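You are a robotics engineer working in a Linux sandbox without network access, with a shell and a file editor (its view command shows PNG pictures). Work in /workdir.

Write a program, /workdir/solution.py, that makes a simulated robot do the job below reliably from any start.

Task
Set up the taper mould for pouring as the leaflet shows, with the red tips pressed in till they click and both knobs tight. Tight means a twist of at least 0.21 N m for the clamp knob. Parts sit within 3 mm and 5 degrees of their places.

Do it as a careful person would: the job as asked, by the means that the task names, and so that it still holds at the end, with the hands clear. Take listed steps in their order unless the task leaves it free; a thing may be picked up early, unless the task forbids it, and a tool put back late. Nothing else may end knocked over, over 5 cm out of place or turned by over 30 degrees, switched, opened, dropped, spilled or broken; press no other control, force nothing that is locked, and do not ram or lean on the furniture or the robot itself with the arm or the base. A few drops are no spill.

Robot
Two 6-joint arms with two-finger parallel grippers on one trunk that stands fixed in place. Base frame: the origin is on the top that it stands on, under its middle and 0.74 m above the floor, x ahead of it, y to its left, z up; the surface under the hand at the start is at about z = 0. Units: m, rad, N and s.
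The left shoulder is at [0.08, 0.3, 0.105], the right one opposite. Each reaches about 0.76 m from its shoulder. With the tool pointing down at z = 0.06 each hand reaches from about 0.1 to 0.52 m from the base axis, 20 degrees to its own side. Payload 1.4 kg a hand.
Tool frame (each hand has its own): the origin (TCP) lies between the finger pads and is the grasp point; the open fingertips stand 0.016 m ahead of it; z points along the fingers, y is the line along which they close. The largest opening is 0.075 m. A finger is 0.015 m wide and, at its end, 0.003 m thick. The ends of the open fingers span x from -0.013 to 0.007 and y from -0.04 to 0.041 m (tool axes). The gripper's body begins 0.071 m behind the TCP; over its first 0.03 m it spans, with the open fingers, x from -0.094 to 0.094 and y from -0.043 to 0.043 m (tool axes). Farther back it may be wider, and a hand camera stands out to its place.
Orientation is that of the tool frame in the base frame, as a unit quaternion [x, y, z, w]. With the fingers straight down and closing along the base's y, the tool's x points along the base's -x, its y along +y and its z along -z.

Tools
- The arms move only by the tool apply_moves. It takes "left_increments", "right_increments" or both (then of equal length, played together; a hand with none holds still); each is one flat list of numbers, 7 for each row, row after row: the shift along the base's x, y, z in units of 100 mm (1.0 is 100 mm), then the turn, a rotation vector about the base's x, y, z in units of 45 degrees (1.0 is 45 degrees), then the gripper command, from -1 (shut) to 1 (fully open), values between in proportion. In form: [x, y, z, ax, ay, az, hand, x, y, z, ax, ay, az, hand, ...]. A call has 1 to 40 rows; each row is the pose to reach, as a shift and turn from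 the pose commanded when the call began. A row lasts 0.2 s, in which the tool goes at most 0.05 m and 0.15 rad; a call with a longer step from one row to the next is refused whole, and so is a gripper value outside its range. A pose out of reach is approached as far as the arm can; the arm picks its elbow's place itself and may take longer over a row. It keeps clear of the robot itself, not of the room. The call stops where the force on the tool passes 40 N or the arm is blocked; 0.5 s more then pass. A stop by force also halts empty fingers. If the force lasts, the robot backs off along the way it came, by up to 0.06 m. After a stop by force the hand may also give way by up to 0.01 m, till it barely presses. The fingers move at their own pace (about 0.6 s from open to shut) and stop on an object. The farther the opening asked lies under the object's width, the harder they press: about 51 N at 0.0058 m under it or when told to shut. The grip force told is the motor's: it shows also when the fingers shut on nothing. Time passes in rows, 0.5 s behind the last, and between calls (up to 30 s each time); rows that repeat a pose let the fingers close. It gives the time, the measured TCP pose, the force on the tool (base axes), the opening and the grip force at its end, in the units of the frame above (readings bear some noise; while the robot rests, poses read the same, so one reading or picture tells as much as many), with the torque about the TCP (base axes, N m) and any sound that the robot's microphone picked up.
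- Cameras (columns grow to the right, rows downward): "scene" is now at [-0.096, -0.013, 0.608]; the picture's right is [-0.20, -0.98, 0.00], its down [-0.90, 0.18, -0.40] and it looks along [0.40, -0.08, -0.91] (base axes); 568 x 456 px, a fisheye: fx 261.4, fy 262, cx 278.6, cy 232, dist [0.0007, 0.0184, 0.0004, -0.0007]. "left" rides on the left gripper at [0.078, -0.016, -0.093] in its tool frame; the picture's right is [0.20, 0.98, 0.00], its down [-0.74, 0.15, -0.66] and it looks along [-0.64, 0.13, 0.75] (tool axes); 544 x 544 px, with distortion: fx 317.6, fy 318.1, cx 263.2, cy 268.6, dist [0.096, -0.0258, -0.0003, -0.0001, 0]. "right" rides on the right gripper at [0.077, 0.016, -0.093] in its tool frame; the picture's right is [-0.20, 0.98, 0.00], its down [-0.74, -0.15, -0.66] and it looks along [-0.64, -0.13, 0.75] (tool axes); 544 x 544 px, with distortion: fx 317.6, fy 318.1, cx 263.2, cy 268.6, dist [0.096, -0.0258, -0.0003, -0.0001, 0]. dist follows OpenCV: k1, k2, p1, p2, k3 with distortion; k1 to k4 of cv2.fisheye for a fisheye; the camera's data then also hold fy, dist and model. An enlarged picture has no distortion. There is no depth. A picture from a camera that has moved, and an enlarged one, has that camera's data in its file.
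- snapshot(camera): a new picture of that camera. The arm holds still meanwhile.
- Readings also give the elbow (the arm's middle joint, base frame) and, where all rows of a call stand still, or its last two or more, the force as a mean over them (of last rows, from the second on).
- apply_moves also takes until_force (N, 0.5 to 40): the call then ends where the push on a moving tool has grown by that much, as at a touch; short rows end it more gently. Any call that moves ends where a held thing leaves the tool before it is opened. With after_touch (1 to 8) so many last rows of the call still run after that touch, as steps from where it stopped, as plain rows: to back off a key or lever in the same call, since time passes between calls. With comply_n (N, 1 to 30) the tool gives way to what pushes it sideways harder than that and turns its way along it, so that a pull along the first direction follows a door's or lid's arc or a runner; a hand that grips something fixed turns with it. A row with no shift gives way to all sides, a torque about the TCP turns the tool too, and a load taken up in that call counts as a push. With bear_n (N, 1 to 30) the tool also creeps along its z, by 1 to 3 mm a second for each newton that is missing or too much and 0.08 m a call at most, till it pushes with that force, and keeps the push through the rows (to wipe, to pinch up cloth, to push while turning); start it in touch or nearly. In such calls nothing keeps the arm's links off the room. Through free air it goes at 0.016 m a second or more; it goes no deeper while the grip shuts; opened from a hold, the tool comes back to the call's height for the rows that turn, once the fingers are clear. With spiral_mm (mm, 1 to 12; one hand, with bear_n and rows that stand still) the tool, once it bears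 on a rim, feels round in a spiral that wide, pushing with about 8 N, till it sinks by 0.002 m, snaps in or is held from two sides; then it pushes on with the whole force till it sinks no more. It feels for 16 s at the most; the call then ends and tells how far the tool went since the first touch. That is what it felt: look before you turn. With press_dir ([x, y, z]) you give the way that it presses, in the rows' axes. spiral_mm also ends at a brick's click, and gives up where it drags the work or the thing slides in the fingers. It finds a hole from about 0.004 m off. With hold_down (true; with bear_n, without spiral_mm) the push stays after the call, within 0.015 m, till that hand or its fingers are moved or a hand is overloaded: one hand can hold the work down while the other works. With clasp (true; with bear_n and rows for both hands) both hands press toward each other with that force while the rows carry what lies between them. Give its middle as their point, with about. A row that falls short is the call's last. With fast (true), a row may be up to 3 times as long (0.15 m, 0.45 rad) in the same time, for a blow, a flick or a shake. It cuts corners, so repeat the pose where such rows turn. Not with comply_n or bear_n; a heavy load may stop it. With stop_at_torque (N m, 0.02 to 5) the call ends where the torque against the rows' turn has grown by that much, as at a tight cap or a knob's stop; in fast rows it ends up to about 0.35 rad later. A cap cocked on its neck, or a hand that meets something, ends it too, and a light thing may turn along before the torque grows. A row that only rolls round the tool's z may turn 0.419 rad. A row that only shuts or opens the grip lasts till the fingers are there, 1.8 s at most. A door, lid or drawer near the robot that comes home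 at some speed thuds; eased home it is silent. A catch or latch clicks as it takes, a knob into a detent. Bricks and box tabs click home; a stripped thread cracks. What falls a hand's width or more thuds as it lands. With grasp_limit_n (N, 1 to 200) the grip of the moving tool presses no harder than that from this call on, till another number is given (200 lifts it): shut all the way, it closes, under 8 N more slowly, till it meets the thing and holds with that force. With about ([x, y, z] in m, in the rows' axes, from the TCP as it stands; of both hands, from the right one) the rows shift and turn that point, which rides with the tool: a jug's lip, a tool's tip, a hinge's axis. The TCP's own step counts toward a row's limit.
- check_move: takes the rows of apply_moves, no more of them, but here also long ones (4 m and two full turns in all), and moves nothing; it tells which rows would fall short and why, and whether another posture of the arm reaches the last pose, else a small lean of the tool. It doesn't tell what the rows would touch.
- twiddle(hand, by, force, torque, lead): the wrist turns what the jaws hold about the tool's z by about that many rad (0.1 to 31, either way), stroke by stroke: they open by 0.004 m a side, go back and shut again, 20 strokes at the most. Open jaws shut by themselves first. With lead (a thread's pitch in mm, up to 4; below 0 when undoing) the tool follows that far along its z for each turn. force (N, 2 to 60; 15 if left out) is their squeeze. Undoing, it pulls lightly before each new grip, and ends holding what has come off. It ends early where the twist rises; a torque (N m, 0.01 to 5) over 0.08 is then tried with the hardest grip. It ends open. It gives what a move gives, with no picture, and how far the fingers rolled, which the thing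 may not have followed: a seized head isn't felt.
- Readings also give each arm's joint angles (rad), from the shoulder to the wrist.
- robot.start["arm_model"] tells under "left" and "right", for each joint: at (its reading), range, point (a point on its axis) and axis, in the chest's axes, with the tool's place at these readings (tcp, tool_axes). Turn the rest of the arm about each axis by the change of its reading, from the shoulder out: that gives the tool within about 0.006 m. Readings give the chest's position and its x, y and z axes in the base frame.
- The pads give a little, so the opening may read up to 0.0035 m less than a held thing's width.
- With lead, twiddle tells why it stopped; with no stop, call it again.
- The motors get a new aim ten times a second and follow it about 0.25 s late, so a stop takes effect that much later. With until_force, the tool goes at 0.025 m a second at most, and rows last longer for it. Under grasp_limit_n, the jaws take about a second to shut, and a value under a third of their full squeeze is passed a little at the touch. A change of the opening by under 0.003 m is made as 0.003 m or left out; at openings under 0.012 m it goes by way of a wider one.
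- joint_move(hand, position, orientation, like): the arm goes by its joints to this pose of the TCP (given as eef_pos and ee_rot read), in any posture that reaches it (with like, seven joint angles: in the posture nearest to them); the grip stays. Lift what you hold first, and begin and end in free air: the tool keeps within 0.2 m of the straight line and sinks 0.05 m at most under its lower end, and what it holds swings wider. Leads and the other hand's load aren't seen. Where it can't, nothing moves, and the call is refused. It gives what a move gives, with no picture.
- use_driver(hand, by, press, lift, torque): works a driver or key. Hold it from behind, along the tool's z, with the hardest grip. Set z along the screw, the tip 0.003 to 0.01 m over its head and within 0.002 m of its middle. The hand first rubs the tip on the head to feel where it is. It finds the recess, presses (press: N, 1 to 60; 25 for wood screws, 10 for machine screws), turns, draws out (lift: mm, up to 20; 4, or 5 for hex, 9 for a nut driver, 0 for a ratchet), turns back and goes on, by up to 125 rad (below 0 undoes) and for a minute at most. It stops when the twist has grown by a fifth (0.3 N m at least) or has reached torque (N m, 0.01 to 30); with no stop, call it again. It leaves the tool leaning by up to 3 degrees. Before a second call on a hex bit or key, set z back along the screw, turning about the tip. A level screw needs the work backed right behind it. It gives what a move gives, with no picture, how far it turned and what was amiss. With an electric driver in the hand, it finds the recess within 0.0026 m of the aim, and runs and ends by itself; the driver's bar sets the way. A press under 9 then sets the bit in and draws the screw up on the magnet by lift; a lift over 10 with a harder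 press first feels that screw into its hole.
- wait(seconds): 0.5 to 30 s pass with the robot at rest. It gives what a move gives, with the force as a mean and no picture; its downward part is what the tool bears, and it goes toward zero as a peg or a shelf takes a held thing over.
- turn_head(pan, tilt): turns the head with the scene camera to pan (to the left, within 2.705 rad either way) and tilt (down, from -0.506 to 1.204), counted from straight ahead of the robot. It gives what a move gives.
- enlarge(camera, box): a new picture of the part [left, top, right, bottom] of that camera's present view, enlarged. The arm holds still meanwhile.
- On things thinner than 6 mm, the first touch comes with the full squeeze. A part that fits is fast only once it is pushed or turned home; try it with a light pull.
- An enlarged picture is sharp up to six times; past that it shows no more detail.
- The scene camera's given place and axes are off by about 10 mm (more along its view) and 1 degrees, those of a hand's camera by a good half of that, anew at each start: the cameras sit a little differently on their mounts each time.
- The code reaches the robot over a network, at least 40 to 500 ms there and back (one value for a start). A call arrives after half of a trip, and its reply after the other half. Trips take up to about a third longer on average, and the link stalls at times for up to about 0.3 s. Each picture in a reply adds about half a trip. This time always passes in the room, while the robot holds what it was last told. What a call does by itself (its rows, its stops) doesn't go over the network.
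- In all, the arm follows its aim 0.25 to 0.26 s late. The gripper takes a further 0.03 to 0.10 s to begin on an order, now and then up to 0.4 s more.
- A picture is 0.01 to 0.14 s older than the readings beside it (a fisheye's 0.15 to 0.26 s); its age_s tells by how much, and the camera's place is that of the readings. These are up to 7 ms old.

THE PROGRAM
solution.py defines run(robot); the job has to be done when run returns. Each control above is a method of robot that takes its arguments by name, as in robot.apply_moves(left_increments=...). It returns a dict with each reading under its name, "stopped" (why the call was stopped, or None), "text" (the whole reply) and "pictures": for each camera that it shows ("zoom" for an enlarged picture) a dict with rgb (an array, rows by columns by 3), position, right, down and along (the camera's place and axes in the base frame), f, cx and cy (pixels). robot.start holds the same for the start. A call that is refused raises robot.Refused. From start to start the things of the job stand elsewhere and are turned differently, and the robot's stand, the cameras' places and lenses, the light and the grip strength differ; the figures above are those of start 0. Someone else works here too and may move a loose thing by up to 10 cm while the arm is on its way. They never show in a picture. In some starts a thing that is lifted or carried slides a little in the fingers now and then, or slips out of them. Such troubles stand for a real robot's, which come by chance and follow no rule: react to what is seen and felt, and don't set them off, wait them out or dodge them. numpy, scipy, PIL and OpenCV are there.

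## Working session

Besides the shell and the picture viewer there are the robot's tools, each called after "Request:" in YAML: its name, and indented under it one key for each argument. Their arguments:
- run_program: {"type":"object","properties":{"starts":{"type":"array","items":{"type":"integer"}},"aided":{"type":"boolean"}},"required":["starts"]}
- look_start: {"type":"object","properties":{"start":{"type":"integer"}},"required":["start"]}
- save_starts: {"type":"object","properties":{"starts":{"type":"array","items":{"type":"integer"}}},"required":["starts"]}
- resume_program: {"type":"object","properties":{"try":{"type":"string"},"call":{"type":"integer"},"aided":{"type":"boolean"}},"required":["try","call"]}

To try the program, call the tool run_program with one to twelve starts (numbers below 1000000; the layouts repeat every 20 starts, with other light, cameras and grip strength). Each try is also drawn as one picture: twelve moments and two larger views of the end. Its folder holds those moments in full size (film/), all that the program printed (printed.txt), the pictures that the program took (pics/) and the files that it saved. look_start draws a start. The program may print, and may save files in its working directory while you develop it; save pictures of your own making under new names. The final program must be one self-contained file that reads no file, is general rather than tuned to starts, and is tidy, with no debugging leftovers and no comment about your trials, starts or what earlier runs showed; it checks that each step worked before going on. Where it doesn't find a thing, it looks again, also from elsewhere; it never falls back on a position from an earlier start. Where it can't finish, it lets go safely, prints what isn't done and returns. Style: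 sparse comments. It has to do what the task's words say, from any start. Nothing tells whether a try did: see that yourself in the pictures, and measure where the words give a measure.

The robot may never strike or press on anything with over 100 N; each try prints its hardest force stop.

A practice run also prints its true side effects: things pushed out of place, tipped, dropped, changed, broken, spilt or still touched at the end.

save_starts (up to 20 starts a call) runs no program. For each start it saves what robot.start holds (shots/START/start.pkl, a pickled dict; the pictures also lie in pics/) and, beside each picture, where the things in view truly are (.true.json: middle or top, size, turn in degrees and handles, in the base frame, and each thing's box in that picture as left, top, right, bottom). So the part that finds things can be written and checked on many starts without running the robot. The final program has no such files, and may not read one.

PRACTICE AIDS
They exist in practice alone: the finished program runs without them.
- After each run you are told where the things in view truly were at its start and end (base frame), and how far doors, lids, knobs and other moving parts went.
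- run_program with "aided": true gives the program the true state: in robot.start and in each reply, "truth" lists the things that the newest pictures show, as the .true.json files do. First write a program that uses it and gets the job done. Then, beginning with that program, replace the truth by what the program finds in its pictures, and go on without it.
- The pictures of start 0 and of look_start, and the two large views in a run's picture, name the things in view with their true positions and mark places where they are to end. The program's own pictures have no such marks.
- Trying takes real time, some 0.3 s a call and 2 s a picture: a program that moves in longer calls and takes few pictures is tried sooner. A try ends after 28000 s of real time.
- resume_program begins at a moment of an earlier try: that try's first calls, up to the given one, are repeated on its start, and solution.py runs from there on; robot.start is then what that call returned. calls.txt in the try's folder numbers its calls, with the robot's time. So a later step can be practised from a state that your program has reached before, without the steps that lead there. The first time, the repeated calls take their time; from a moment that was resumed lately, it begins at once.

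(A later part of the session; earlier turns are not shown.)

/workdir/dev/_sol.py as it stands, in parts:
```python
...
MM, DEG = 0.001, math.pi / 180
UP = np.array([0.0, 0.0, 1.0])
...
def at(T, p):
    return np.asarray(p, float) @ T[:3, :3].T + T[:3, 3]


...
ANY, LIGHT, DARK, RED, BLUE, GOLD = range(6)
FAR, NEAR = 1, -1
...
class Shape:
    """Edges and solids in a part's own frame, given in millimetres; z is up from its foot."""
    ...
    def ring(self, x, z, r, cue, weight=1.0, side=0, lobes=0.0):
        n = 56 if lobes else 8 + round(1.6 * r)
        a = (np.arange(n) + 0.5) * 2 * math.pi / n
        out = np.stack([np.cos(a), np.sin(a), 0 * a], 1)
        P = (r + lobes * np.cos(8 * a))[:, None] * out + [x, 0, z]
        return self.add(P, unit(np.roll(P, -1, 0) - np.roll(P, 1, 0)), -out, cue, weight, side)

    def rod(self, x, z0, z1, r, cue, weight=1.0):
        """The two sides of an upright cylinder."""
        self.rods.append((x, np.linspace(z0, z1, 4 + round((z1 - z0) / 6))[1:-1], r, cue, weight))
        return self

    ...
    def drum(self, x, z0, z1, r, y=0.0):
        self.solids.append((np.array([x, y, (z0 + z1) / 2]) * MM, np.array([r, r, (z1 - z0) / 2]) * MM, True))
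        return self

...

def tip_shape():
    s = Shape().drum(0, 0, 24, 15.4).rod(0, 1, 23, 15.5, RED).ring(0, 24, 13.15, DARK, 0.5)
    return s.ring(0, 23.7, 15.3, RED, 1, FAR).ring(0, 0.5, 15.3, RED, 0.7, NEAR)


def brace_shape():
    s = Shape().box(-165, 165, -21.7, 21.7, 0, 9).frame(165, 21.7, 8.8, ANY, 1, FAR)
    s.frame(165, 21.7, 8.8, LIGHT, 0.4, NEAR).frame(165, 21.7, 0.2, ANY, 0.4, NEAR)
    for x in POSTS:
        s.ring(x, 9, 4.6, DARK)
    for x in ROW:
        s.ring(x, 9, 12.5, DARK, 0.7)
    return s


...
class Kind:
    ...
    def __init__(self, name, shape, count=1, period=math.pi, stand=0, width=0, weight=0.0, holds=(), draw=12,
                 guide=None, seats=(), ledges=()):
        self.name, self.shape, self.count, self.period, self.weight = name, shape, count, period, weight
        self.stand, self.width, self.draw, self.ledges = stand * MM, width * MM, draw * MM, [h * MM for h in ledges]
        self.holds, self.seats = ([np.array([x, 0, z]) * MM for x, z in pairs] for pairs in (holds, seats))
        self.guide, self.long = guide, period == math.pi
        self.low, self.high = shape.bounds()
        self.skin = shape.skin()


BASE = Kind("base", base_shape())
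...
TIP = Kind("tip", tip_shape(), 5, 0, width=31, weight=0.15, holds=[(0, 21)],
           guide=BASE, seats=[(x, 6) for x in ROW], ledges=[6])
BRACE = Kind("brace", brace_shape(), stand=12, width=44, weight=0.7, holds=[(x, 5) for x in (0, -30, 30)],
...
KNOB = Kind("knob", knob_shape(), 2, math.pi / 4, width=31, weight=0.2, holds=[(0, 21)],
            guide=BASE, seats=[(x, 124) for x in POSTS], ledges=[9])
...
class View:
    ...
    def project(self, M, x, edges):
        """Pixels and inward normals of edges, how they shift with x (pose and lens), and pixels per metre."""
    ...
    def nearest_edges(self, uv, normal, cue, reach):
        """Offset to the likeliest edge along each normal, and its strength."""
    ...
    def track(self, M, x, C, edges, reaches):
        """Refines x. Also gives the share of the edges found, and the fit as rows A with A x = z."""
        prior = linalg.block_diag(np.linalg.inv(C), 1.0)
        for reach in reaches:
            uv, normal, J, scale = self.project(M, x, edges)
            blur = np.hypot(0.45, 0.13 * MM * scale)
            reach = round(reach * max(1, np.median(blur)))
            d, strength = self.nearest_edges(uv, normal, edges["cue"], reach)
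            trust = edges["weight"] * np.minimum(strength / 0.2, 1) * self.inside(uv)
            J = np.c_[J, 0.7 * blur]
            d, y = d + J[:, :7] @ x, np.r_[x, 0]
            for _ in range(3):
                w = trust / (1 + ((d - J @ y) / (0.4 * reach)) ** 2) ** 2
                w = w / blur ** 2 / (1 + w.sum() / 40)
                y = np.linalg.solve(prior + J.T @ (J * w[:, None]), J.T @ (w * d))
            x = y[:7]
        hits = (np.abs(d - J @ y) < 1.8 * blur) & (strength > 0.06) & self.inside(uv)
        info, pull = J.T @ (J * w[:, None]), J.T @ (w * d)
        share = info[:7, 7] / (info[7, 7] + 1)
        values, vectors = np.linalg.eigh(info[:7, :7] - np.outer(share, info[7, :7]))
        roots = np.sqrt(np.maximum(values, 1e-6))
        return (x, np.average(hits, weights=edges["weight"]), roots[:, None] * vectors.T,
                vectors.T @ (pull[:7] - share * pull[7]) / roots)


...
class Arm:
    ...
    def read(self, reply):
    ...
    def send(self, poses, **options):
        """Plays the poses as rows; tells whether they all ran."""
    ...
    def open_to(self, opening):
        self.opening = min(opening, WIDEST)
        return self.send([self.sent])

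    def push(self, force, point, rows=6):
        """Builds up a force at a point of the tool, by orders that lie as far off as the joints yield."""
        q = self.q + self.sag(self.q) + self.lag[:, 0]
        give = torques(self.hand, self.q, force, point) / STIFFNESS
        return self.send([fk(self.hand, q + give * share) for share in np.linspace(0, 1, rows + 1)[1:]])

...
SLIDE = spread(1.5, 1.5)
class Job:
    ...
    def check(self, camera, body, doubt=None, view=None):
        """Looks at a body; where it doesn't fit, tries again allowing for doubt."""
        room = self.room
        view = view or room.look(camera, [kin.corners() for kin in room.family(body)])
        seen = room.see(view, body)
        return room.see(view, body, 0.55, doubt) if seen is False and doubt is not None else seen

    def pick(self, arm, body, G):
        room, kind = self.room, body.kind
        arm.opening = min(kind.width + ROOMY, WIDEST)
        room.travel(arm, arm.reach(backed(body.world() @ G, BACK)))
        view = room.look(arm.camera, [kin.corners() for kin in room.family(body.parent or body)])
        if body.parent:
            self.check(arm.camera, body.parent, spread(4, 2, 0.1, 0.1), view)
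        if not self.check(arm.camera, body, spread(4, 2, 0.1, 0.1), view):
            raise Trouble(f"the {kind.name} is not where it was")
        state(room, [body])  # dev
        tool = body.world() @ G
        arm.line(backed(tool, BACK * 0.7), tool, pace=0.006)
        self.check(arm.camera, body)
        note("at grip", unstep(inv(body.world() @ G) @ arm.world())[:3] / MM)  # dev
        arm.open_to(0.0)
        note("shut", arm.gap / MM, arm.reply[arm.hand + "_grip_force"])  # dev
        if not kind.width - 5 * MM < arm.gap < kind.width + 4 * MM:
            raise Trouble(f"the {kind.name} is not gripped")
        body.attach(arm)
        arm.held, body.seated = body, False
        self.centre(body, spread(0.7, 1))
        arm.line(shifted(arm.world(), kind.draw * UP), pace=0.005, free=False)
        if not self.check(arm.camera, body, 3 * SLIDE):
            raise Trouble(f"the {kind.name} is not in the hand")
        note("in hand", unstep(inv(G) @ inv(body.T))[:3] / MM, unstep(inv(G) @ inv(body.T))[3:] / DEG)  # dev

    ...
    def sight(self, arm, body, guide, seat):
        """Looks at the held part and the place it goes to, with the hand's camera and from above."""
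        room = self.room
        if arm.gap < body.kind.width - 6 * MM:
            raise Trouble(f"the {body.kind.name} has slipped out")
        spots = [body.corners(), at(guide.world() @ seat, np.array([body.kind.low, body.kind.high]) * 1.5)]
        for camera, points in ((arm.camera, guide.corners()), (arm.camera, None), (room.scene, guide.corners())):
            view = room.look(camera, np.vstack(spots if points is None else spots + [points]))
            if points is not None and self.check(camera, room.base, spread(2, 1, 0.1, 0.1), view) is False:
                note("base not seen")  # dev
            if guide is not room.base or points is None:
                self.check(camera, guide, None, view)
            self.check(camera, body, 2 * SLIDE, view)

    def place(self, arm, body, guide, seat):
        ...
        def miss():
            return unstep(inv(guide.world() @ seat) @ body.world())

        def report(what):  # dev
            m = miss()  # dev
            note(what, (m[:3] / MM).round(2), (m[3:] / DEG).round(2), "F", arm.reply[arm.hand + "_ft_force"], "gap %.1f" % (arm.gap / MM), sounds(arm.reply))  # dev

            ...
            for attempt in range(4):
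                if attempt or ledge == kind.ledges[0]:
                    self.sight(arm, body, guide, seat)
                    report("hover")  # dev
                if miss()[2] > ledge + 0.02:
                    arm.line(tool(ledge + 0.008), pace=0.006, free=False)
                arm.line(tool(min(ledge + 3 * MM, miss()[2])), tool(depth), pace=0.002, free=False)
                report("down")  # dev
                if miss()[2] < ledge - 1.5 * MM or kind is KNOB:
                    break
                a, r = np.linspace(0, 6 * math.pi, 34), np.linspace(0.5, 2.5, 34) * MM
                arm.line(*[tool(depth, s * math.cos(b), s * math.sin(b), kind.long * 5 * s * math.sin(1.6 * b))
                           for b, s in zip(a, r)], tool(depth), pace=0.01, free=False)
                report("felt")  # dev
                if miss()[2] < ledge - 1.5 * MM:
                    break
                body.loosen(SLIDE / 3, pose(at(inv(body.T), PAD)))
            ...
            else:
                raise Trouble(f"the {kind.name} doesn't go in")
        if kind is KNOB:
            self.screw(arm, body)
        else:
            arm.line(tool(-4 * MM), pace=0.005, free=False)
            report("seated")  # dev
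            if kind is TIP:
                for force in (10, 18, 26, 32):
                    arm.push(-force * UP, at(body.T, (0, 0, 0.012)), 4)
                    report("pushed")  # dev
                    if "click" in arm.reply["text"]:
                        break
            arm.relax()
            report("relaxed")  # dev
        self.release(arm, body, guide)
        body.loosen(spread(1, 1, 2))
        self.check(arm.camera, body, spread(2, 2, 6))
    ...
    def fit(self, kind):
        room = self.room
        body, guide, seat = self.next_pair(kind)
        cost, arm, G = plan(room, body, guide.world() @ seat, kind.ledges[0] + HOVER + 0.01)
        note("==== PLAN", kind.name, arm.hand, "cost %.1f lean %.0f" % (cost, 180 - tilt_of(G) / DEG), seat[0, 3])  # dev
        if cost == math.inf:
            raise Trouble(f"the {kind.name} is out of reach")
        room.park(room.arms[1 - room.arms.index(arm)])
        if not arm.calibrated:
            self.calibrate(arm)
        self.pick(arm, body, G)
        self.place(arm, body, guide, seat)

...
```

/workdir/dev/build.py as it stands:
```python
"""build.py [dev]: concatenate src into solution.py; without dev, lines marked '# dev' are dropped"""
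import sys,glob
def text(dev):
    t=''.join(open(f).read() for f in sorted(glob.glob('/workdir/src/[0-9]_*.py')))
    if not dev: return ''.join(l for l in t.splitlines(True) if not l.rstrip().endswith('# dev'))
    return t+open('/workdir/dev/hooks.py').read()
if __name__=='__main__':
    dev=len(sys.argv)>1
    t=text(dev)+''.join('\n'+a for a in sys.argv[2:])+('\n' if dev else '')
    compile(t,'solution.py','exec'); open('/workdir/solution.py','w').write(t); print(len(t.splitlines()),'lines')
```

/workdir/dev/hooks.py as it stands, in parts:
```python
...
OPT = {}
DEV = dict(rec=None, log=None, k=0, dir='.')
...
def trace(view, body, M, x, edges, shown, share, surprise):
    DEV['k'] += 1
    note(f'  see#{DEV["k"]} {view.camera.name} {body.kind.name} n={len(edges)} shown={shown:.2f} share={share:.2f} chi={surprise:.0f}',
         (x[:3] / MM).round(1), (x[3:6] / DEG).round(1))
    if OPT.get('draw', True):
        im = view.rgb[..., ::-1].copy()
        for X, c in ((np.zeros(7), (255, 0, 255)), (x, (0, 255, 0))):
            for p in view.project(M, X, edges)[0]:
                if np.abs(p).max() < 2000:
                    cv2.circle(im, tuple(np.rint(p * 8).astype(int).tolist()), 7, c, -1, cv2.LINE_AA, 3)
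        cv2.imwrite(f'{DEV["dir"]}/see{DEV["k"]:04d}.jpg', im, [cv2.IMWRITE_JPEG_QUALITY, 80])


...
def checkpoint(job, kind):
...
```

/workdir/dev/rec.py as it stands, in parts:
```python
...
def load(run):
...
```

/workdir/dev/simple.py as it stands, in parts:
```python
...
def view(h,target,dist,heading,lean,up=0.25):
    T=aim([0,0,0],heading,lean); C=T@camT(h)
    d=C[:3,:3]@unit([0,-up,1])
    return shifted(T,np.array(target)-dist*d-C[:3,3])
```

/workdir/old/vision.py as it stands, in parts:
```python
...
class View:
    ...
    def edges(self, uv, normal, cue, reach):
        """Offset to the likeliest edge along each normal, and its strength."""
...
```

```bash
cd /workdir; R=runs/014_start14; python3 mont.py pics/m.png 3 544 $R/see0014.jpg $R/see0016.jpg $R/see0011.jpg $R/see0020.jpg $R/see0021.jpg $R/see0022.jpg; cat mont.py | head -20; python3 - <<'EOF'
import sys; sys.path.insert(0,'dev'); import rec
L=rec.load('014'); print(L[-1]['r']['text']); print(L[-1]['r'].keys())
EOF
```

```text
import sys
from PIL import Image, ImageDraw
def mont(files,out,cols=3,size=None,label=True):
    ims=[Image.open(f).convert('RGB') for f in files]
    w=size or max(i.width for i in ims)
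    ims=[i.resize((w,int(i.height*w/i.width)),Image.LANCZOS) if size else i for i in ims]
    h=max(i.height for i in ims)
    rows=(len(ims)+cols-1)//cols
    W=Image.new('RGB',(w*cols,h*rows))
    for k,i in enumerate(ims):
        if label: ImageDraw.Draw(i).text((3,3),files[k].split('/')[-1],fill=(0,255,255))
        W.paste(i,((k%cols)*w,(k//cols)*h))
    W.save(out)
if __name__=='__main__':
    mont(sys.argv[4:],sys.argv[1],int(sys.argv[2]),int(sys.argv[3]) or None)
time: 64.4
left_eef_pos: [0.3886, 0.5408, 0.0295]
left_ee_rot: [0.86, -0.511, -0.007, -0.014]
left_ft_force: [0.7, -0.5, 2.3]
left_mean force: [-0.44, -0.49, 2.05]
left_moment: [0.04, 0.1, -0.01]
left_finger_gap: 0.0229
left_grip_force: 60.0
left_joint angles: [-0.73, 0.576, 0.0, 1.457, 1.086, 1.592, 1.34]
left_elbow: [0.182, 0.4089, 0.3259]
right_eef_pos: [0.3022, -0.2991, 0.5546]
right_ee_rot: [0.001, 0.56, 0.001, 0.829]
right_ft_force: [-0.6, -0.8, 0.2]
right_mean force: [0.18, 0.29, 0.23]
right_moment: [-0.03, 0.02, 0.0]
right_finger_gap: 0.0751
right_grip_force: 0.1
right_joint angles: [0.009, -0.705, 0.0, 1.602, 0.29, 1.578, 0.0]
right_elbow: [-0.0912, -0.301, 0.3059]
left joints allow a turn about the tool's z of: [3.491, -0.698]
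chest position: [-0.0001, -0.0001, 0.1049]
chest axes: [[1.0, 0.0, 0.0], [0.0, 1.0, 0.0], [0.0, 0.0, 1.0]]
head pan, tilt: [0.0, 1.1]
dict_keys(['stopped', 'text', 'time', 'left_eef_pos', 'left_ee_rot', 'left_ft_force', 'left_mean force', 'left_moment', 'left_finger_gap', 'left_grip_force', 'left_joint angles', 'left_elbow', 'right_eef_pos', 'right_ee_rot', 'right_ft_force', 'right_mean force', 'right_moment', 'right_finger_gap', 'right_grip_force', 'right_joint angles', 'right_elbow', "left joints allow a turn about the tool's z of", 'chest position', 'chest axes', 'head pan, tilt', 'truth', 'pictures'])
```

View /workdir/pics/m.png

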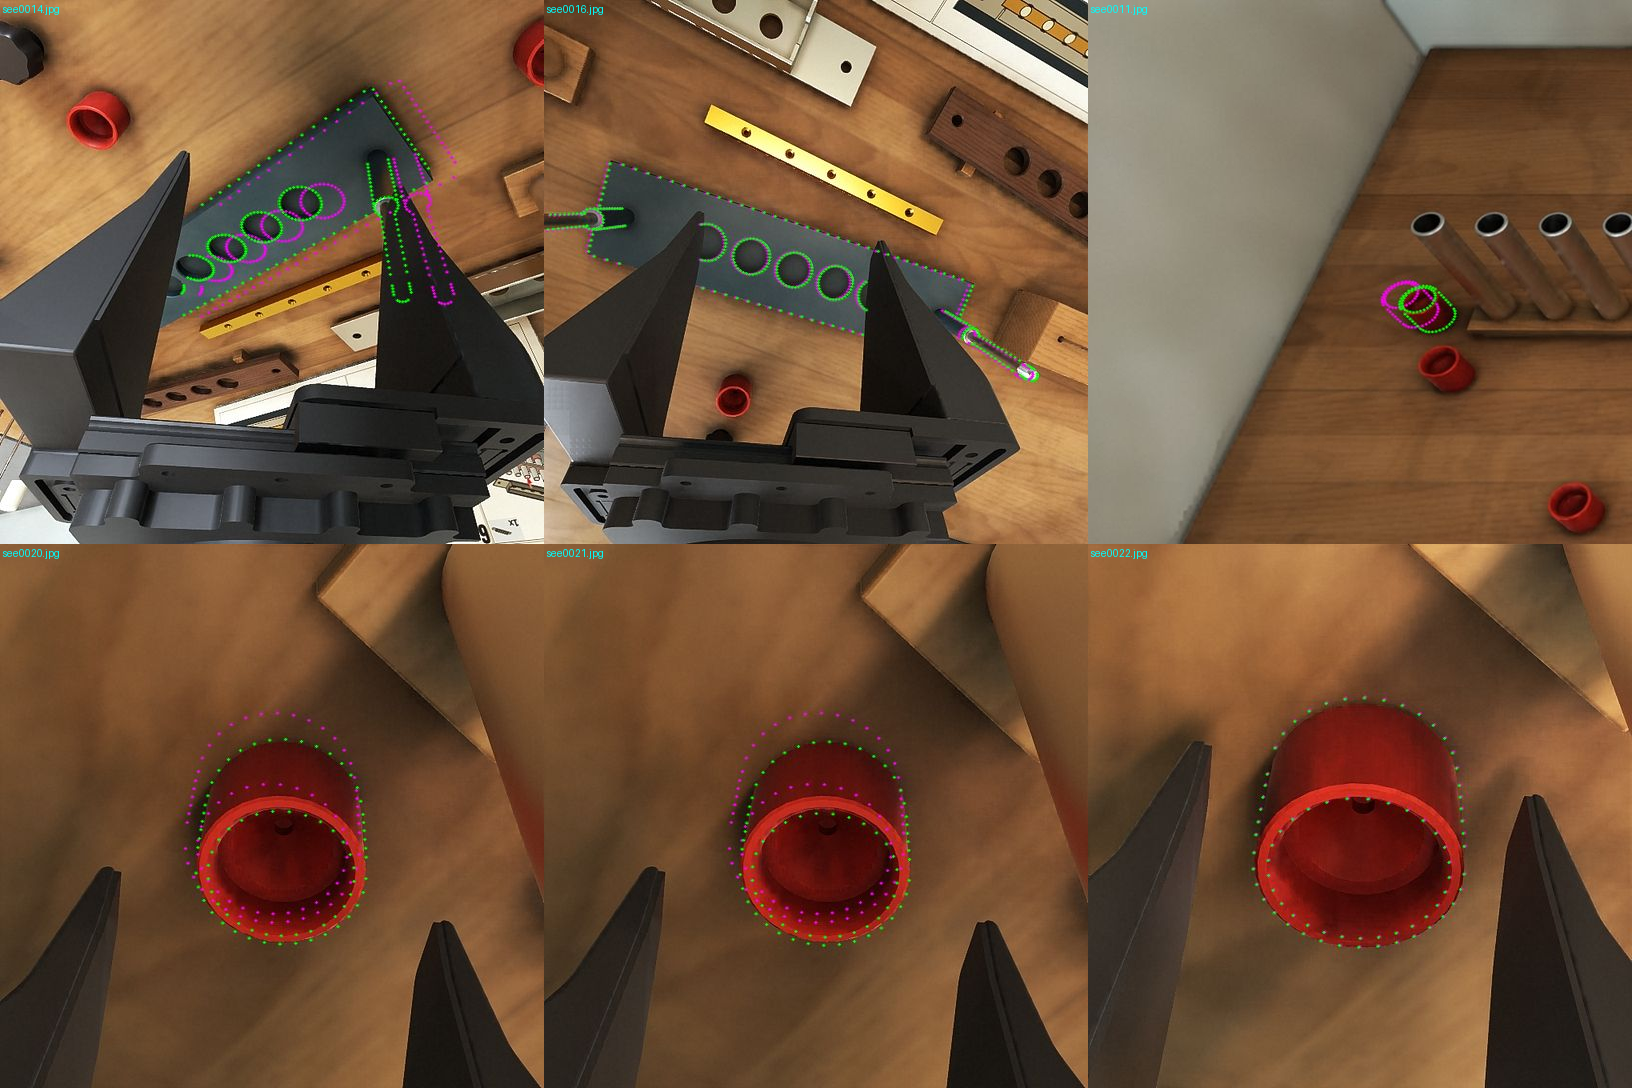

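```bash
cd /workdir; cat > dev/ed.py <<'EOF'
def sub(p,a,b):
    p='/workdir/'+(p if '/' in p else __import__('glob').glob(f'/workdir/src/{p}_*.py')[0][9:])
    t=open(p).read(); assert t.count(a)==1,(p,t.count(a),a); open(p,'w').write(t.replace(a,b))
def cut(p,a,b,new):
    p='/workdir/'+(p if '/' in p else __import__('glob').glob(f'/workdir/src/{p}_*.py')[0][9:])
    t=open(p).read(); i=t.index(a); j=t.index(b,i) if b else len(t); open(p,'w').write(t[:i]+new+t[j:])
EOF
cd dev; python3 - <<'EOF'
from ed import *
sub('3','hits = (np.abs(d - J @ y) < 1.8 * blur)','hits = (np.abs(d - J @ y) < np.hypot(0.8, 0.4 * MM * scale))')
sub('2','''guide=None, seats=(), ledges=()):''','''guide=None, seats=(), ledges=(), squeeze=45):''')
sub('2','self.guide, self.long = guide, period == math.pi','self.guide, self.long, self.squeeze = guide, period == math.pi, squeeze')
sub('2','ledges=[6])','ledges=[6], squeeze=14)')
sub('4','''    def push(''','''    def grip(self, force):
        self.opening = 0.0
        return self.send([self.sent] * 2, grasp_limit_n=force)

    def push(''')
sub('7','arm.open_to(0.0)','arm.grip(kind.squeeze)')
sub('7','''                for force in (10, 18, 26, 32):
''','''                arm.grip(35)
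                for force in (10, 18, 26, 32):
''')
sub('7','arm.gap < body.kind.width - 6 * MM','arm.gap < body.kind.width - 8 * MM')
sub('dev/hooks.py','''    if OPT.get('draw', True):''','''    if share > 0.4:
        uv, normal, J, scale = view.project(M, x, edges)
        d, s = view.nearest_edges(uv, normal, edges['cue'], max(3, round(np.median(scale) * 1.2 * MM)))
        with open(DEV['dir'] + '/res.pkl', 'ab') as f:
            pickle.dump((DEV['k'], view.camera.name, body.kind.name, edges, (d / scale / MM).astype('f4'), s.astype('f4'), scale.astype('f4')), f)
    if OPT.get('draw', True):''')
EOF
cd ..; python3 dev/build.py dev "OPT=dict(until='tube')"
```

```text
1600 lines
```

Request:
run_program:
  starts: [14]
  aided: true

```text
start 14: the program ran to its end; ended at 127 s after 82 calls; force stops 0; side effects: mould tip is still touched; picture: runs/015_start14/film.png
truly, at the start (base frame, m): mould base middle [0.318, 0.047, 0.068], turned -84.0 degrees; mould tube middle [0.392, 0.48, 0.06], turned -90.0 degrees; wick pin middle [0.362, -0.198, 0.085], turned -88.0 degrees; mould tube middle [0.392, 0.432, 0.06], turned -90.0 degrees; wick pin middle [0.363, -0.243, 0.085], turned -88.0 degrees; mould tube middle [0.392, 0.384, 0.06], turned -90.0 degrees; wick pin middle [0.364, -0.288, 0.085], turned -88.0 degrees; mould tube middle [0.392, 0.336, 0.06], turned -90.0 degrees; wick pin middle [0.366, -0.332, 0.085], turned -88.0 degrees; mould tube middle [0.391, 0.288, 0.06], turned -90.0 degrees; wick pin middle [0.367, -0.377, 0.085], turned -88.0 degrees; tube brace middle [0.483, -0.175, 0.017], turned -94.0 degrees; pouring trough middle [0.491, 0.226, 0.014], turned -89.0 degrees; wick bridge middle [0.408, 0.052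, 0.006], turned -90.0 degrees; mould tip middle [0.293, 0.309, 0.012], turned 172.0 degrees; mould tip middle [0.201, 0.367, 0.012], turned 1.0 degrees
truly, at the end (base frame, m): mould base middle [0.318, 0.047, 0.068], turned -84.0 degrees; mould tube middle [0.392, 0.48, 0.06], turned -90.0 degrees; wick pin middle [0.362, -0.198, 0.085], turned -88.0 degrees; mould tube middle [0.392, 0.432, 0.06], turned -90.0 degrees; wick pin middle [0.363, -0.243, 0.085], turned -88.0 degrees; mould tube middle [0.392, 0.384, 0.06], turned -90.0 degrees; wick pin middle [0.364, -0.288, 0.085], turned -88.0 degrees; mould tube middle [0.392, 0.336, 0.06], turned -90.0 degrees; wick pin middle [0.366, -0.332, 0.085], turned -88.0 degrees; mould tube middle [0.391, 0.288, 0.06], turned -90.0 degrees; wick pin middle [0.367, -0.377, 0.085], turned -88.0 degrees; tube brace middle [0.483, -0.175, 0.017], turned -94.0 degrees; pouring trough middle [0.491, 0.226, 0.014], turned -89.0 degrees; wick bridge middle [0.408, 0.052, 0.006], turned -90.0 degrees; mould tip middle [0.293, 0.309, 0.012], turned 172.0 degrees; mould tip middle [0.184, 0.05, 0.012], turned -67.0 degrees
Not done: the tip doesn't go in
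```

```bash
cd /workdir; awk '/calibrated/{p=1} p' runs/015_start14/notes.txt | cut -c1-170 | head -90
```

```text
[37 53s] calibrated left [-1.36  0.11  0.39  0.42 -1.26  0.  ] [  83.87  -11.58 -102.83]
[37 53s]     base [317.2  48.3  66.3] yaw 96.1 tilt 0.1 sd [1.9 2.2 0.1] true [318.  47.  68.] -84.0 0
[37 53s] travel left tries 0 cost 35 rows 34 hit 0.0
[39 61s]   see#20 left tip n=73 shown=1.00 share=0.45 chi=9 [-5.3  4.6 -0.3] [ 0.  -0.1 -0. ]
[39 61s]   see#21 left tip n=73 shown=1.00 share=0.61 chi=5 [-5.7  5.2 -1.1] [ 0.   0.1 -0. ]
[39 61s]     tip [378.4 545.   12. ] yaw -0.0 tilt 0.0 sd [2.  2.6 0.1]
[41 64s]   see#22 left tip n=73 shown=1.00 share=0.63 chi=4 [-0.4  0.  -1.3] [-0.1  0.1 -0. ]
[41 64s] at grip [-0.56  0.37 -1.27]
[42 66s] shut 28.5 9.6
[44 67s]   see#23 left tip n=59 shown=0.81 share=0.52 chi=2 [ 0.2  0.6 -0.7] [0.2 0.1 0. ]
[44 67s] in hand [ 0.57  0.19 -0.02] [-0.    0.19  0.02]
[44 67s] travel left tries 0 cost 30 rows 28 hit 0.0
[47 75s]   see#24 left base n=226 shown=0.55 share=0.92 chi=3 [ 0.7 -0.4  0.9] [-0.1  0.   0.2]
[47 75s]   see#25 left tip n=58 shown=0.79 share=0.58 chi=4 [-0.  -0.2 -0. ] [ 0.1  0.1 -0. ]
[48 75s]   see#26 left tip n=61 shown=0.84 share=0.46 chi=3 [-0.1 -0.1  0.1] [ 0.1  0.  -0. ]
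[49 75s]   see#27 scene base n=327 shown=0.79 share=0.94 chi=3 [-0.   0.2  0.3] [ 0. -0. -0.]
[49 75s]   see#28 scene tip n=31 shown=0.42 share=0.85 chi=8 [ 0.4 -0.4  0.2] [-0.1 -0.1  0. ]
[49 75s] hover [ 0.46 -0.77 14.07] [-0.24 -0.15 -0.3 ] F [2.0, -2.4, 1.6] gap 29.2 []
[50 78s] down [-0.31 -0.94  6.4 ] [-0.29  0.3   0.29] F [0.9, -0.5, 5.6] gap 30.0 []
[51 85s] felt [-0.09 -1.11  5.63] [0.2 0.2 0.2] F [0.3, -0.4, 3.5] gap 30.0 []
[52 85s]   see#29 left base n=212 shown=0.52 share=0.95 chi=3 [ 0.2  0.2 -0.5] [ 0.  -0.   0.1]
[52 85s]   see#30 left tip n=50 shown=0.68 share=0.63 chi=4 [-0.4 -0.2 -0.2] [ 0.2  0.4 -0. ]
[53 85s]   see#31 left tip n=48 shown=0.66 share=0.70 chi=2 [-0.2 -0.1  0. ] [ 0.1  0.2 -0. ]
[54 85s]   see#32 scene base n=316 shown=0.76 share=0.95 chi=2 [-0.   0.1  0.2] [-0.  0. -0.]
[54 85s]   see#33 scene tip n=29 shown=0.40 share=0.90 chi=4 [ 0.2 -0.3  0.3] [-0.1 -0.2  0. ]
[54 85s] stuck [-0.66 -1.36  6.18] [0.5  0.67 0.16] F [0.3, -0.4, 3.5] gap 30.0 []
[56 88s]   see#34 left base n=229 shown=0.56 share=0.92 chi=2 [ 0.  -0.2  0.3] [-0.   0.1  0.1]
[56 88s]   see#35 left tip n=65 shown=0.89 share=0.68 chi=4 [ 0.2 -0.   0. ] [ 0.  -0.2  0. ]
[57 88s]   see#36 left tip n=63 shown=0.86 share=0.59 chi=1 [-0.1  0.   0. ] [ 0.1  0.1 -0. ]
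[58 88s]   see#37 scene base n=328 shown=0.79 share=0.94 chi=2 [-0. -0.  0.] [-0. -0. -0.]
[58 88s]   see#38 scene tip n=30 shown=0.41 share=0.86 chi=5 [ 0.1 -0.  -0.1] [-0.1 -0.   0. ]
[58 88s] hover [-1.11 -0.83 14.61] [ 0.08  0.16 -0.09] F [0.0, -0.4, 0.4] gap 30.0 []
[59 91s] down [-0.07 -0.36  6.4 ] [-0.1   0.16  0.  ] F [0.5, 0.0, 4.9] gap 30.0 []
[60 98s] felt [ 0.05 -1.08  5.4 ] [0.3  0.39 0.08] F [-2.4, 0.8, 2.5] gap 30.0 []
[61 98s]   see#39 left base n=211 shown=0.51 share=0.93 chi=3 [ 0.1  0.3 -0.7] [ 0.  -0.1 -0. ]
[61 98s]   see#40 left tip n=49 shown=0.67 share=0.55 chi=3 [-0.2 -0.  -0.1] [0.  0.2 0. ]
[62 98s]   see#41 left tip n=49 shown=0.67 share=0.71 chi=1 [-0.1  0.  -0. ] [0.2 0.1 0. ]
[63 98s]   see#42 scene base n=315 shown=0.76 share=0.95 chi=1 [-0.  0.  0.] [-0. -0. -0.]
[63 98s]   see#43 scene tip n=20 shown=0.27 share=0.83 chi=5 [ 0.2 -0.3  0.2] [-0.1 -0.1  0. ]
[63 98s] stuck [-0.3  -1.09  6.05] [0.53 0.64 0.1 ] F [-2.4, 0.8, 2.5] gap 30.0 []
[65 101s]   see#44 left base n=225 shown=0.55 share=0.92 chi=3 [-0.3 -0.1  0.5] [-0.1  0.1  0. ]
[65 101s]   see#45 left tip n=63 shown=0.86 share=0.64 chi=4 [ 0.1 -0.  -0. ] [-0.1 -0.1 -0. ]
[66 101s]   see#46 left tip n=63 shown=0.86 share=0.57 chi=1 [0.  0.1 0. ] [0.1 0.  0. ]
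[67 101s]   see#47 scene base n=324 shown=0.78 share=0.94 chi=2 [-0. -0. -0.] [-0. -0. -0.]
[67 101s]   see#48 scene tip n=29 shown=0.40 share=0.86 chi=4 [ 0.1 -0.  -0.1] [-0. -0.  0.]
[67 101s] hover [-0.73 -0.71 14.39] [-0.05 -0.05  0.06] F [0.2, 0.3, 0.7] gap 30.0 []
[68 104s] down [-0.27 -0.58  6.6 ] [-0.15  0.   -0.03] F [1.6, -0.5, 5.4] gap 30.0 []
[69 111s] felt [ 0.1  -1.28  5.48] [0.48 0.17 0.13] F [-3.3, 0.8, 2.7] gap 30.0 []
[70 111s]   see#49 left base n=211 shown=0.51 share=0.93 chi=3 [ 0.2  0.3 -0.6] [ 0.  -0.1 -0. ]
[70 111s]   see#50 left tip n=49 shown=0.67 share=0.57 chi=3 [-0.1  0.1 -0.1] [ 0.1  0.1 -0. ]
[71 111s]   see#51 left tip n=49 shown=0.67 share=0.75 chi=0 [-0.1  0.  -0. ] [ 0.1  0.1 -0. ]
[72 111s]   see#52 scene base n=314 shown=0.76 share=0.95 chi=1 [-0.  0. -0.] [-0. -0. -0.]
[72 111s]   see#53 scene tip n=20 shown=0.27 share=0.79 chi=4 [ 0.1 -0.2  0.2] [-0.1 -0.1  0. ]
[72 111s] stuck [-0.18 -1.07  6.01] [0.67 0.34 0.14] F [-3.3, 0.8, 2.7] gap 30.0 []
[74 114s]   see#54 left base n=225 shown=0.55 share=0.90 chi=5 [-0.3  0.   0.7] [-0.1  0.1  0. ]
[74 114s]   see#55 left tip n=63 shown=0.86 share=0.64 chi=4 [ 0.1  0.  -0. ] [-0.1 -0.1  0. ]
[75 114s]   see#56 left tip n=63 shown=0.86 share=0.54 chi=0 [-0.   0.1  0. ] [ 0.1  0.  -0. ]
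[76 114s]   see#57 scene base n=325 shown=0.78 share=0.91 chi=2 [-0.  -0.1  0. ] [-0. -0. -0.]
[76 114s]   see#58 scene tip n=29 shown=0.40 share=0.81 chi=5 [ 0.1 -0.  -0.1] [-0.1 -0.   0. ]
[76 114s] hover [-0.41 -0.64 13.8 ] [ 0.13 -0.09  0.07] F [0.3, 0.2, 1.3] gap 30.0 []
[77 116s] down [-0.67 -0.37  6.75] [ 0.09  0.22 -0.15] F [-0.1, -0.2, 5.1] gap 30.0 []
[78 124s] felt [-0.34 -1.64  5.56] [0.11 0.19 0.09] F [-2.7, 0.3, 2.9] gap 30.0 []
[79 124s]   see#59 left base n=208 shown=0.51 share=0.96 chi=5 [ 0.5  0.  -0.8] [ 0.  -0.1  0.1]
[79 124s]   see#60 left tip n=58 shown=0.79 share=0.64 chi=4 [-0.1  0.  -0.1] [-0.   0.1  0. ]
[80 124s]   see#61 left tip n=52 shown=0.71 share=0.68 chi=1 [-0.1  0.   0. ] [ 0.1  0.1 -0. ]
[81 124s]   see#62 scene base n=315 shown=0.76 share=0.95 chi=1 [-0. -0. -0.] [-0. -0. -0.]
[81 124s]   see#63 scene tip n=29 shown=0.40 share=0.83 chi=3 [ 0.1 -0.1 -0. ] [-0.1 -0.   0. ]
[81 124s] stuck [-0.41 -1.15  6.07] [0.26 0.38 0.03] F [-2.7, 0.3, 2.9] gap 30.0 []
```

```bash
cd /workdir; R=runs/015_start14; python3 mont.py pics/m.png 3 600 $R/see0024.jpg $R/see0026.jpg $R/see0027.jpg $R/see0029.jpg $R/see0031.jpg $R/see0032.jpg; ls $R/pics | grep png | tail -4; ls $R/film
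```

```text
090_zoom.png
094_zoom.png
095_zoom.png
096_zoom.png
00_0s.png
01_10s.png
02_15s.png
03_27s.png
04_41s.png
05_61s.png
06_67s.png
07_85s.png
08_91s.png
09_104s.png
10_111s.png
11_127s.png
```

View /workdir/pics/m.png

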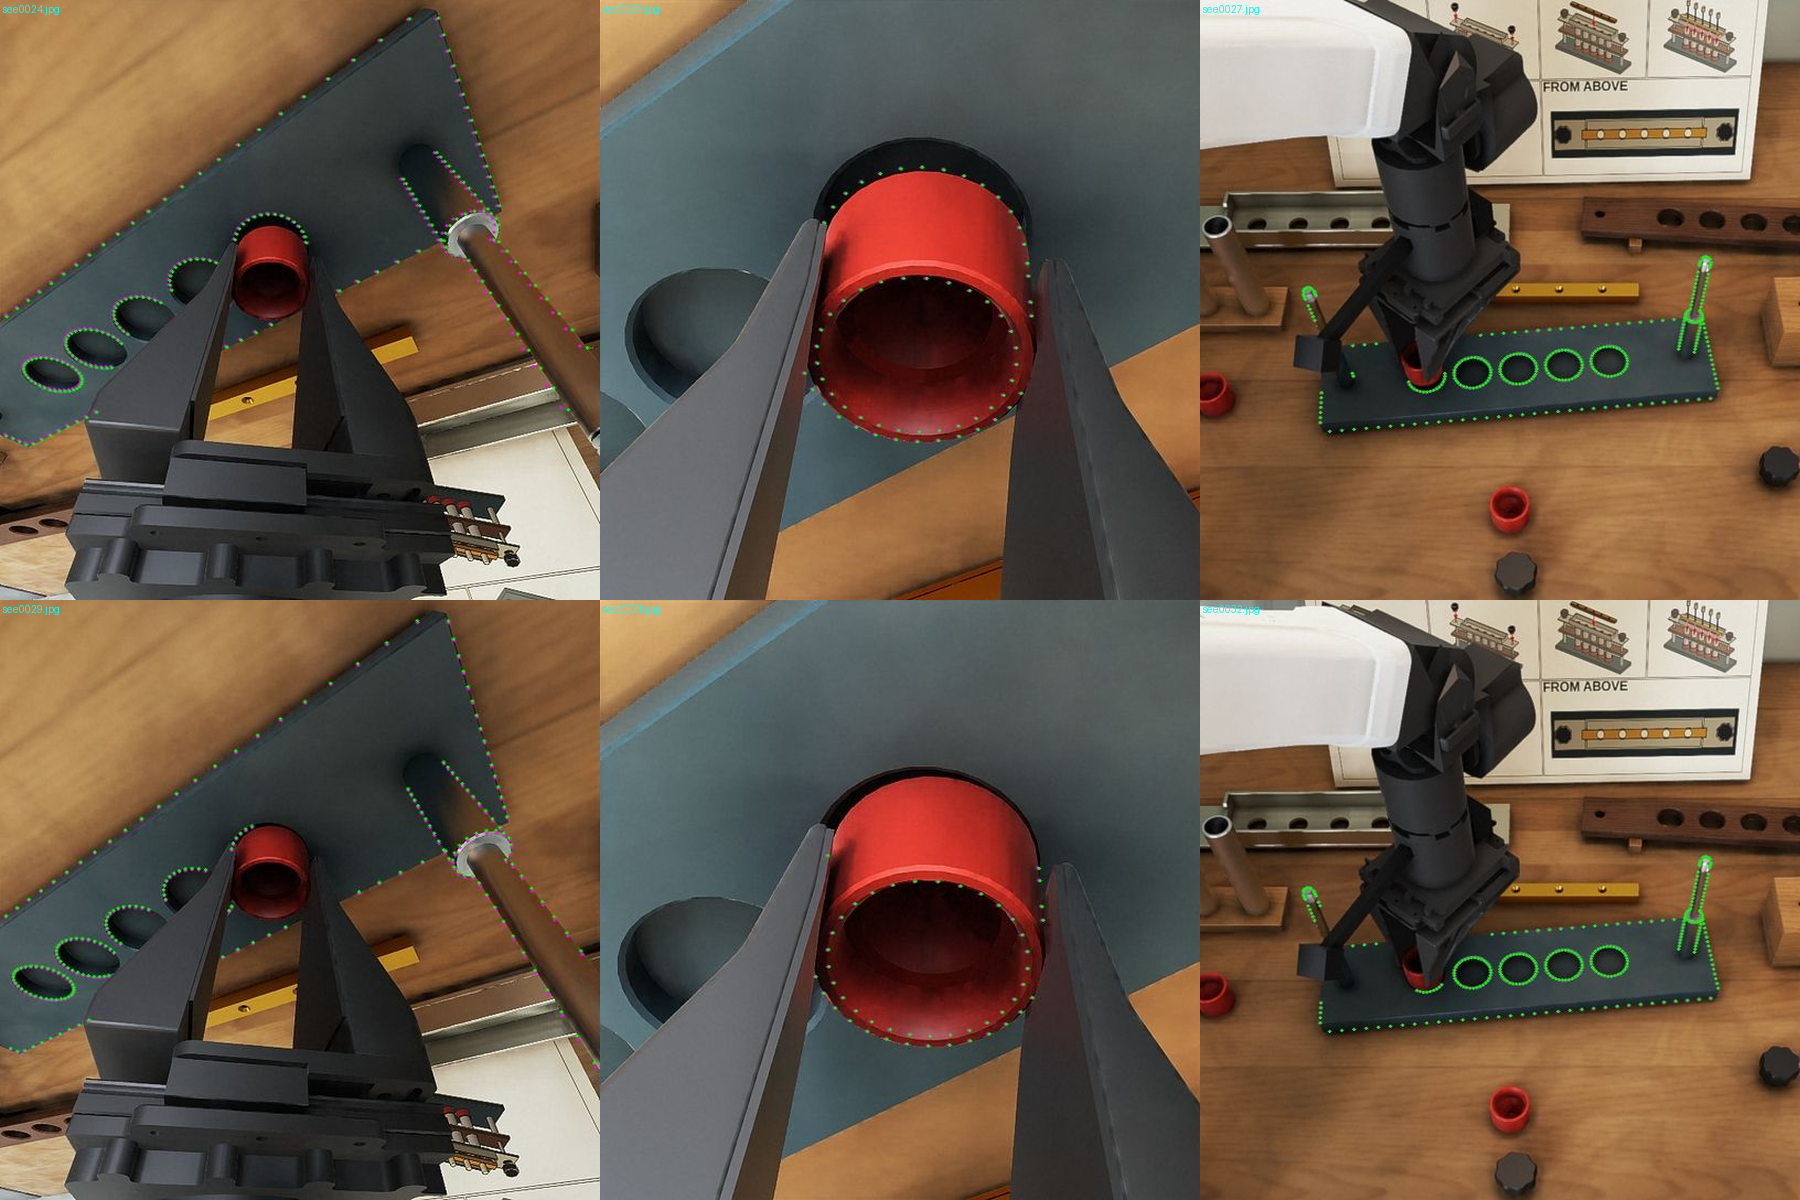

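```bash
cd /workdir; cat > dev/res.py <<'EOF'
import sys,pickle,glob,numpy as np,collections
G=collections.defaultdict(list)
for run in sys.argv[2:]:
  for d in glob.glob(f'/workdir/runs/{run}*/res.pkl'):
    f=open(d,'rb')
    while True:
        try: k,cam,kind,e,r,s,scale=pickle.load(f)
        except EOFError: break
        if kind not in sys.argv[1].split(','): continue
        for i in range(len(e)):
            p=e['point'][i]*1000; vert=abs(e['along'][i][2])>.9
            straight=np.abs(e['along'][i]).max()>.9999
            key=(kind,'scene' if cam=='scene' else 'hand',int(e['cue'][i]),int(e['side'][i]),round(float(e['weight'][i]),1),'vert z%d'%(p[2]//20*20) if vert else ('line' + 'xy'[int(abs(e['along'][i][1])>.5)] if straight else 'ring')+' z%.0f'%p[2])
            G[key].append((r[i],s[i]))
for k in sorted(G):
    a=np.array(G[k]); ok=a[:,1]>.06
    if len(a)>25: print(*k,'n',len(a),'found %.2f'%ok.mean(),'inward res',np.percentile(a[ok,0],[25,50,75]).round(2) if ok.any() else '', 'str %.2f'%np.median(a[:,1]))
EOF
python3 dev/res.py tip,base 015 | grep hand; python3 - <<'EOF'
import cv2,glob
f=sorted(glob.glob('/workdir/runs/015_start14/pics/*zoom.png'))
print(len(f),f[-22:-15])
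import sys; sys.path.insert(0,'/workdir/dev'); import rec
L=rec.load('015')
ims=[cv2.resize(cv2.imread(list(L[k]['r']['pictures'].values())[0]['file'])[110:430,110:430],None,fx=2,fy=2,interpolation=cv2.INTER_CUBIC) for k in (39,44,53)]
import numpy as np
cv2.imwrite('/workdir/pics/m.png',np.clip(np.hstack(ims)*1.4,0,255).astype('u1'))
EOF
```

```text
base hand 0 0 0.3 vert z0 n 31 found 1.00 inward res [0.06 0.1  0.23] str 0.33
base hand 0 0 0.3 vert z100 n 115 found 0.87 inward res [-0.04  0.1   0.28] str 0.48
base hand 0 0 0.3 vert z20 n 161 found 0.99 inward res [0.03 0.1  0.3 ] str 0.39
base hand 0 0 0.3 vert z40 n 132 found 0.99 inward res [-0.05  0.06  0.2 ] str 0.55
base hand 0 0 0.3 vert z60 n 96 found 0.98 inward res [0.   0.09 0.13] str 0.63
base hand 0 0 0.3 vert z80 n 122 found 0.93 inward res [0.01 0.09 0.12] str 0.53
base hand 1 0 1.0 ring z66 n 242 found 0.92 inward res [-0.07  0.19  0.43] str 0.97
base hand 1 0 1.0 vert z120 n 45 found 0.82 inward res [-0.33 -0.04  0.15] str 0.67
base hand 1 1 1.0 ring z132 n 27 found 0.81 inward res [-0.04  0.1   0.3 ] str 0.81
base hand 2 0 1.0 linex z12 n 98 found 1.00 inward res [-0.18 -0.04  0.14] str 1.10
base hand 2 0 1.0 ring z12 n 1546 found 1.00 inward res [-0.2   0.07  0.2 ] str 0.95
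base hand 4 -1 0.6 linex z0 n 267 found 0.99 inward res [-0.1  -0.04  0.  ] str 0.34
base hand 4 -1 0.6 liney z0 n 48 found 1.00 inward res [-0.27  0.02  0.11] str 0.25
base hand 4 1 1.0 linex z12 n 372 found 0.98 inward res [-0.36 -0.21 -0.01] str 0.41
base hand 4 1 1.0 liney z12 n 222 found 1.00 inward res [-0.25  0.02  0.12] str 0.39
tip hand 2 0 0.5 ring z24 n 559 found 0.85 inward res [-0.08  0.11  0.79] str 0.33
tip hand 3 -1 0.7 ring z0 n 139 found 0.98 inward res [-0.03  0.23  0.47] str 0.35
tip hand 3 -1 0.7 ring z1 n 43 found 1.00 inward res [0.02 0.09 0.26] str 0.40
tip hand 3 0 1.0 vert z0 n 120 found 0.93 inward res [0.16 0.36 0.64] str 0.27
tip hand 3 1 1.0 ring z24 n 300 found 0.98 inward res [-0.03  0.06  0.24] str 0.54
54 ['/workdir/runs/015_start14/pics/058_zoom.png', '/workdir/runs/015_start14/pics/062_zoom.png', '/workdir/runs/015_start14/pics/063_zoom.png', '/workdir/runs/015_start14/pics/064_zoom.png', '/workdir/runs/015_start14/pics/066_zoom.png', '/workdir/runs/015_start14/pics/067_zoom.png', '/workdir/runs/015_start14/pics/068_zoom.png']
```

View /workdir/pics/m.png

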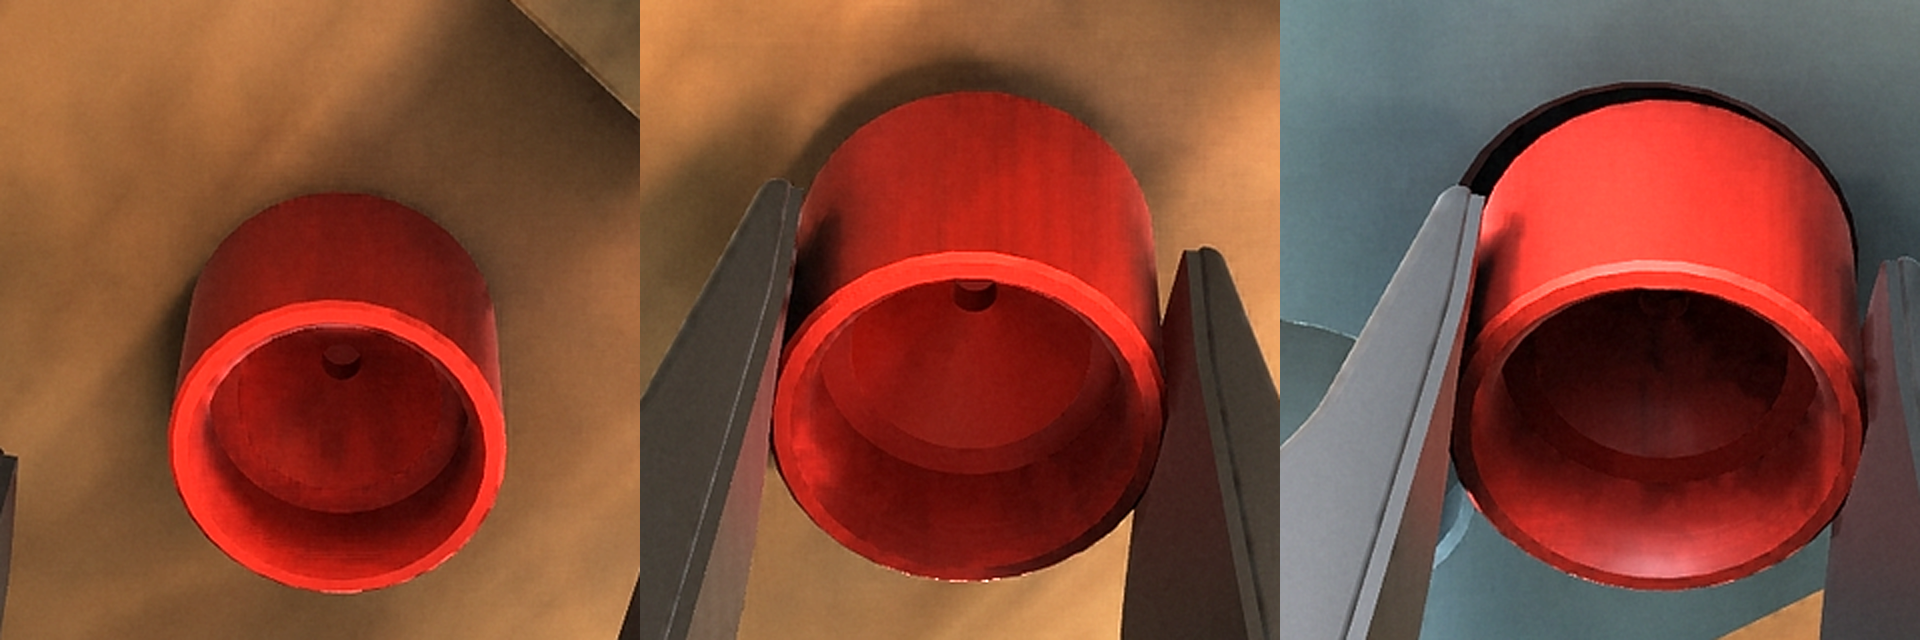

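```bash
cd /workdir/dev; python3 - <<'EOF'
from ed import *
cut('2','def tip_shape','def brace_shape','''def tip_shape():
    s = Shape().drum(0, 0, 24, 15.1).rod(0, 1, 23, 15.1, RED).ring(0, 24, 13.1, ANY, 0.7, NEAR)
    return s.ring(0, 23.4, 15.1, RED, 1, FAR).ring(0, 0.4, 15, RED, 0.7, NEAR)


''')
sub('7','if miss()[2] < ledge - 1.5 * MM or kind is KNOB:','if miss()[2] < ledge - 1.5 * MM or kind is KNOB or kind is TIP:')
sub('7','''                for force in (10, 18, 26, 32):
                    arm.push(-force * UP, at(body.T, (0, 0, 0.012)), 4)
                    report("pushed")  # dev
''','''                for force in (7, 12, 18, 26, 32):
                    arm.push(-force * UP, at(body.T, (0, 0, 0.012)), 4)
                    report("pushed")  # dev
                    self.check(arm.camera, body, SLIDE)  # dev
''')
sub('7','''        self.pick(arm, body, G)
''','''            checkpoint(self, BASE)  # dev
        self.pick(arm, body, G)
''')
EOF
cd ..; python3 dev/build.py dev "OPT=dict(until='tube',cp='/workdir/runs/015_start14/cp0025.pkl')"; sed -n 23,27p runs/015_start14/calls.txt
```

```text
1602 lines
23 21.1 s enlarge
24 21.7 s enlarge
25 21.9 s enlarge
26 27.3 s apply_moves
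27 27.3 s enlarge
```

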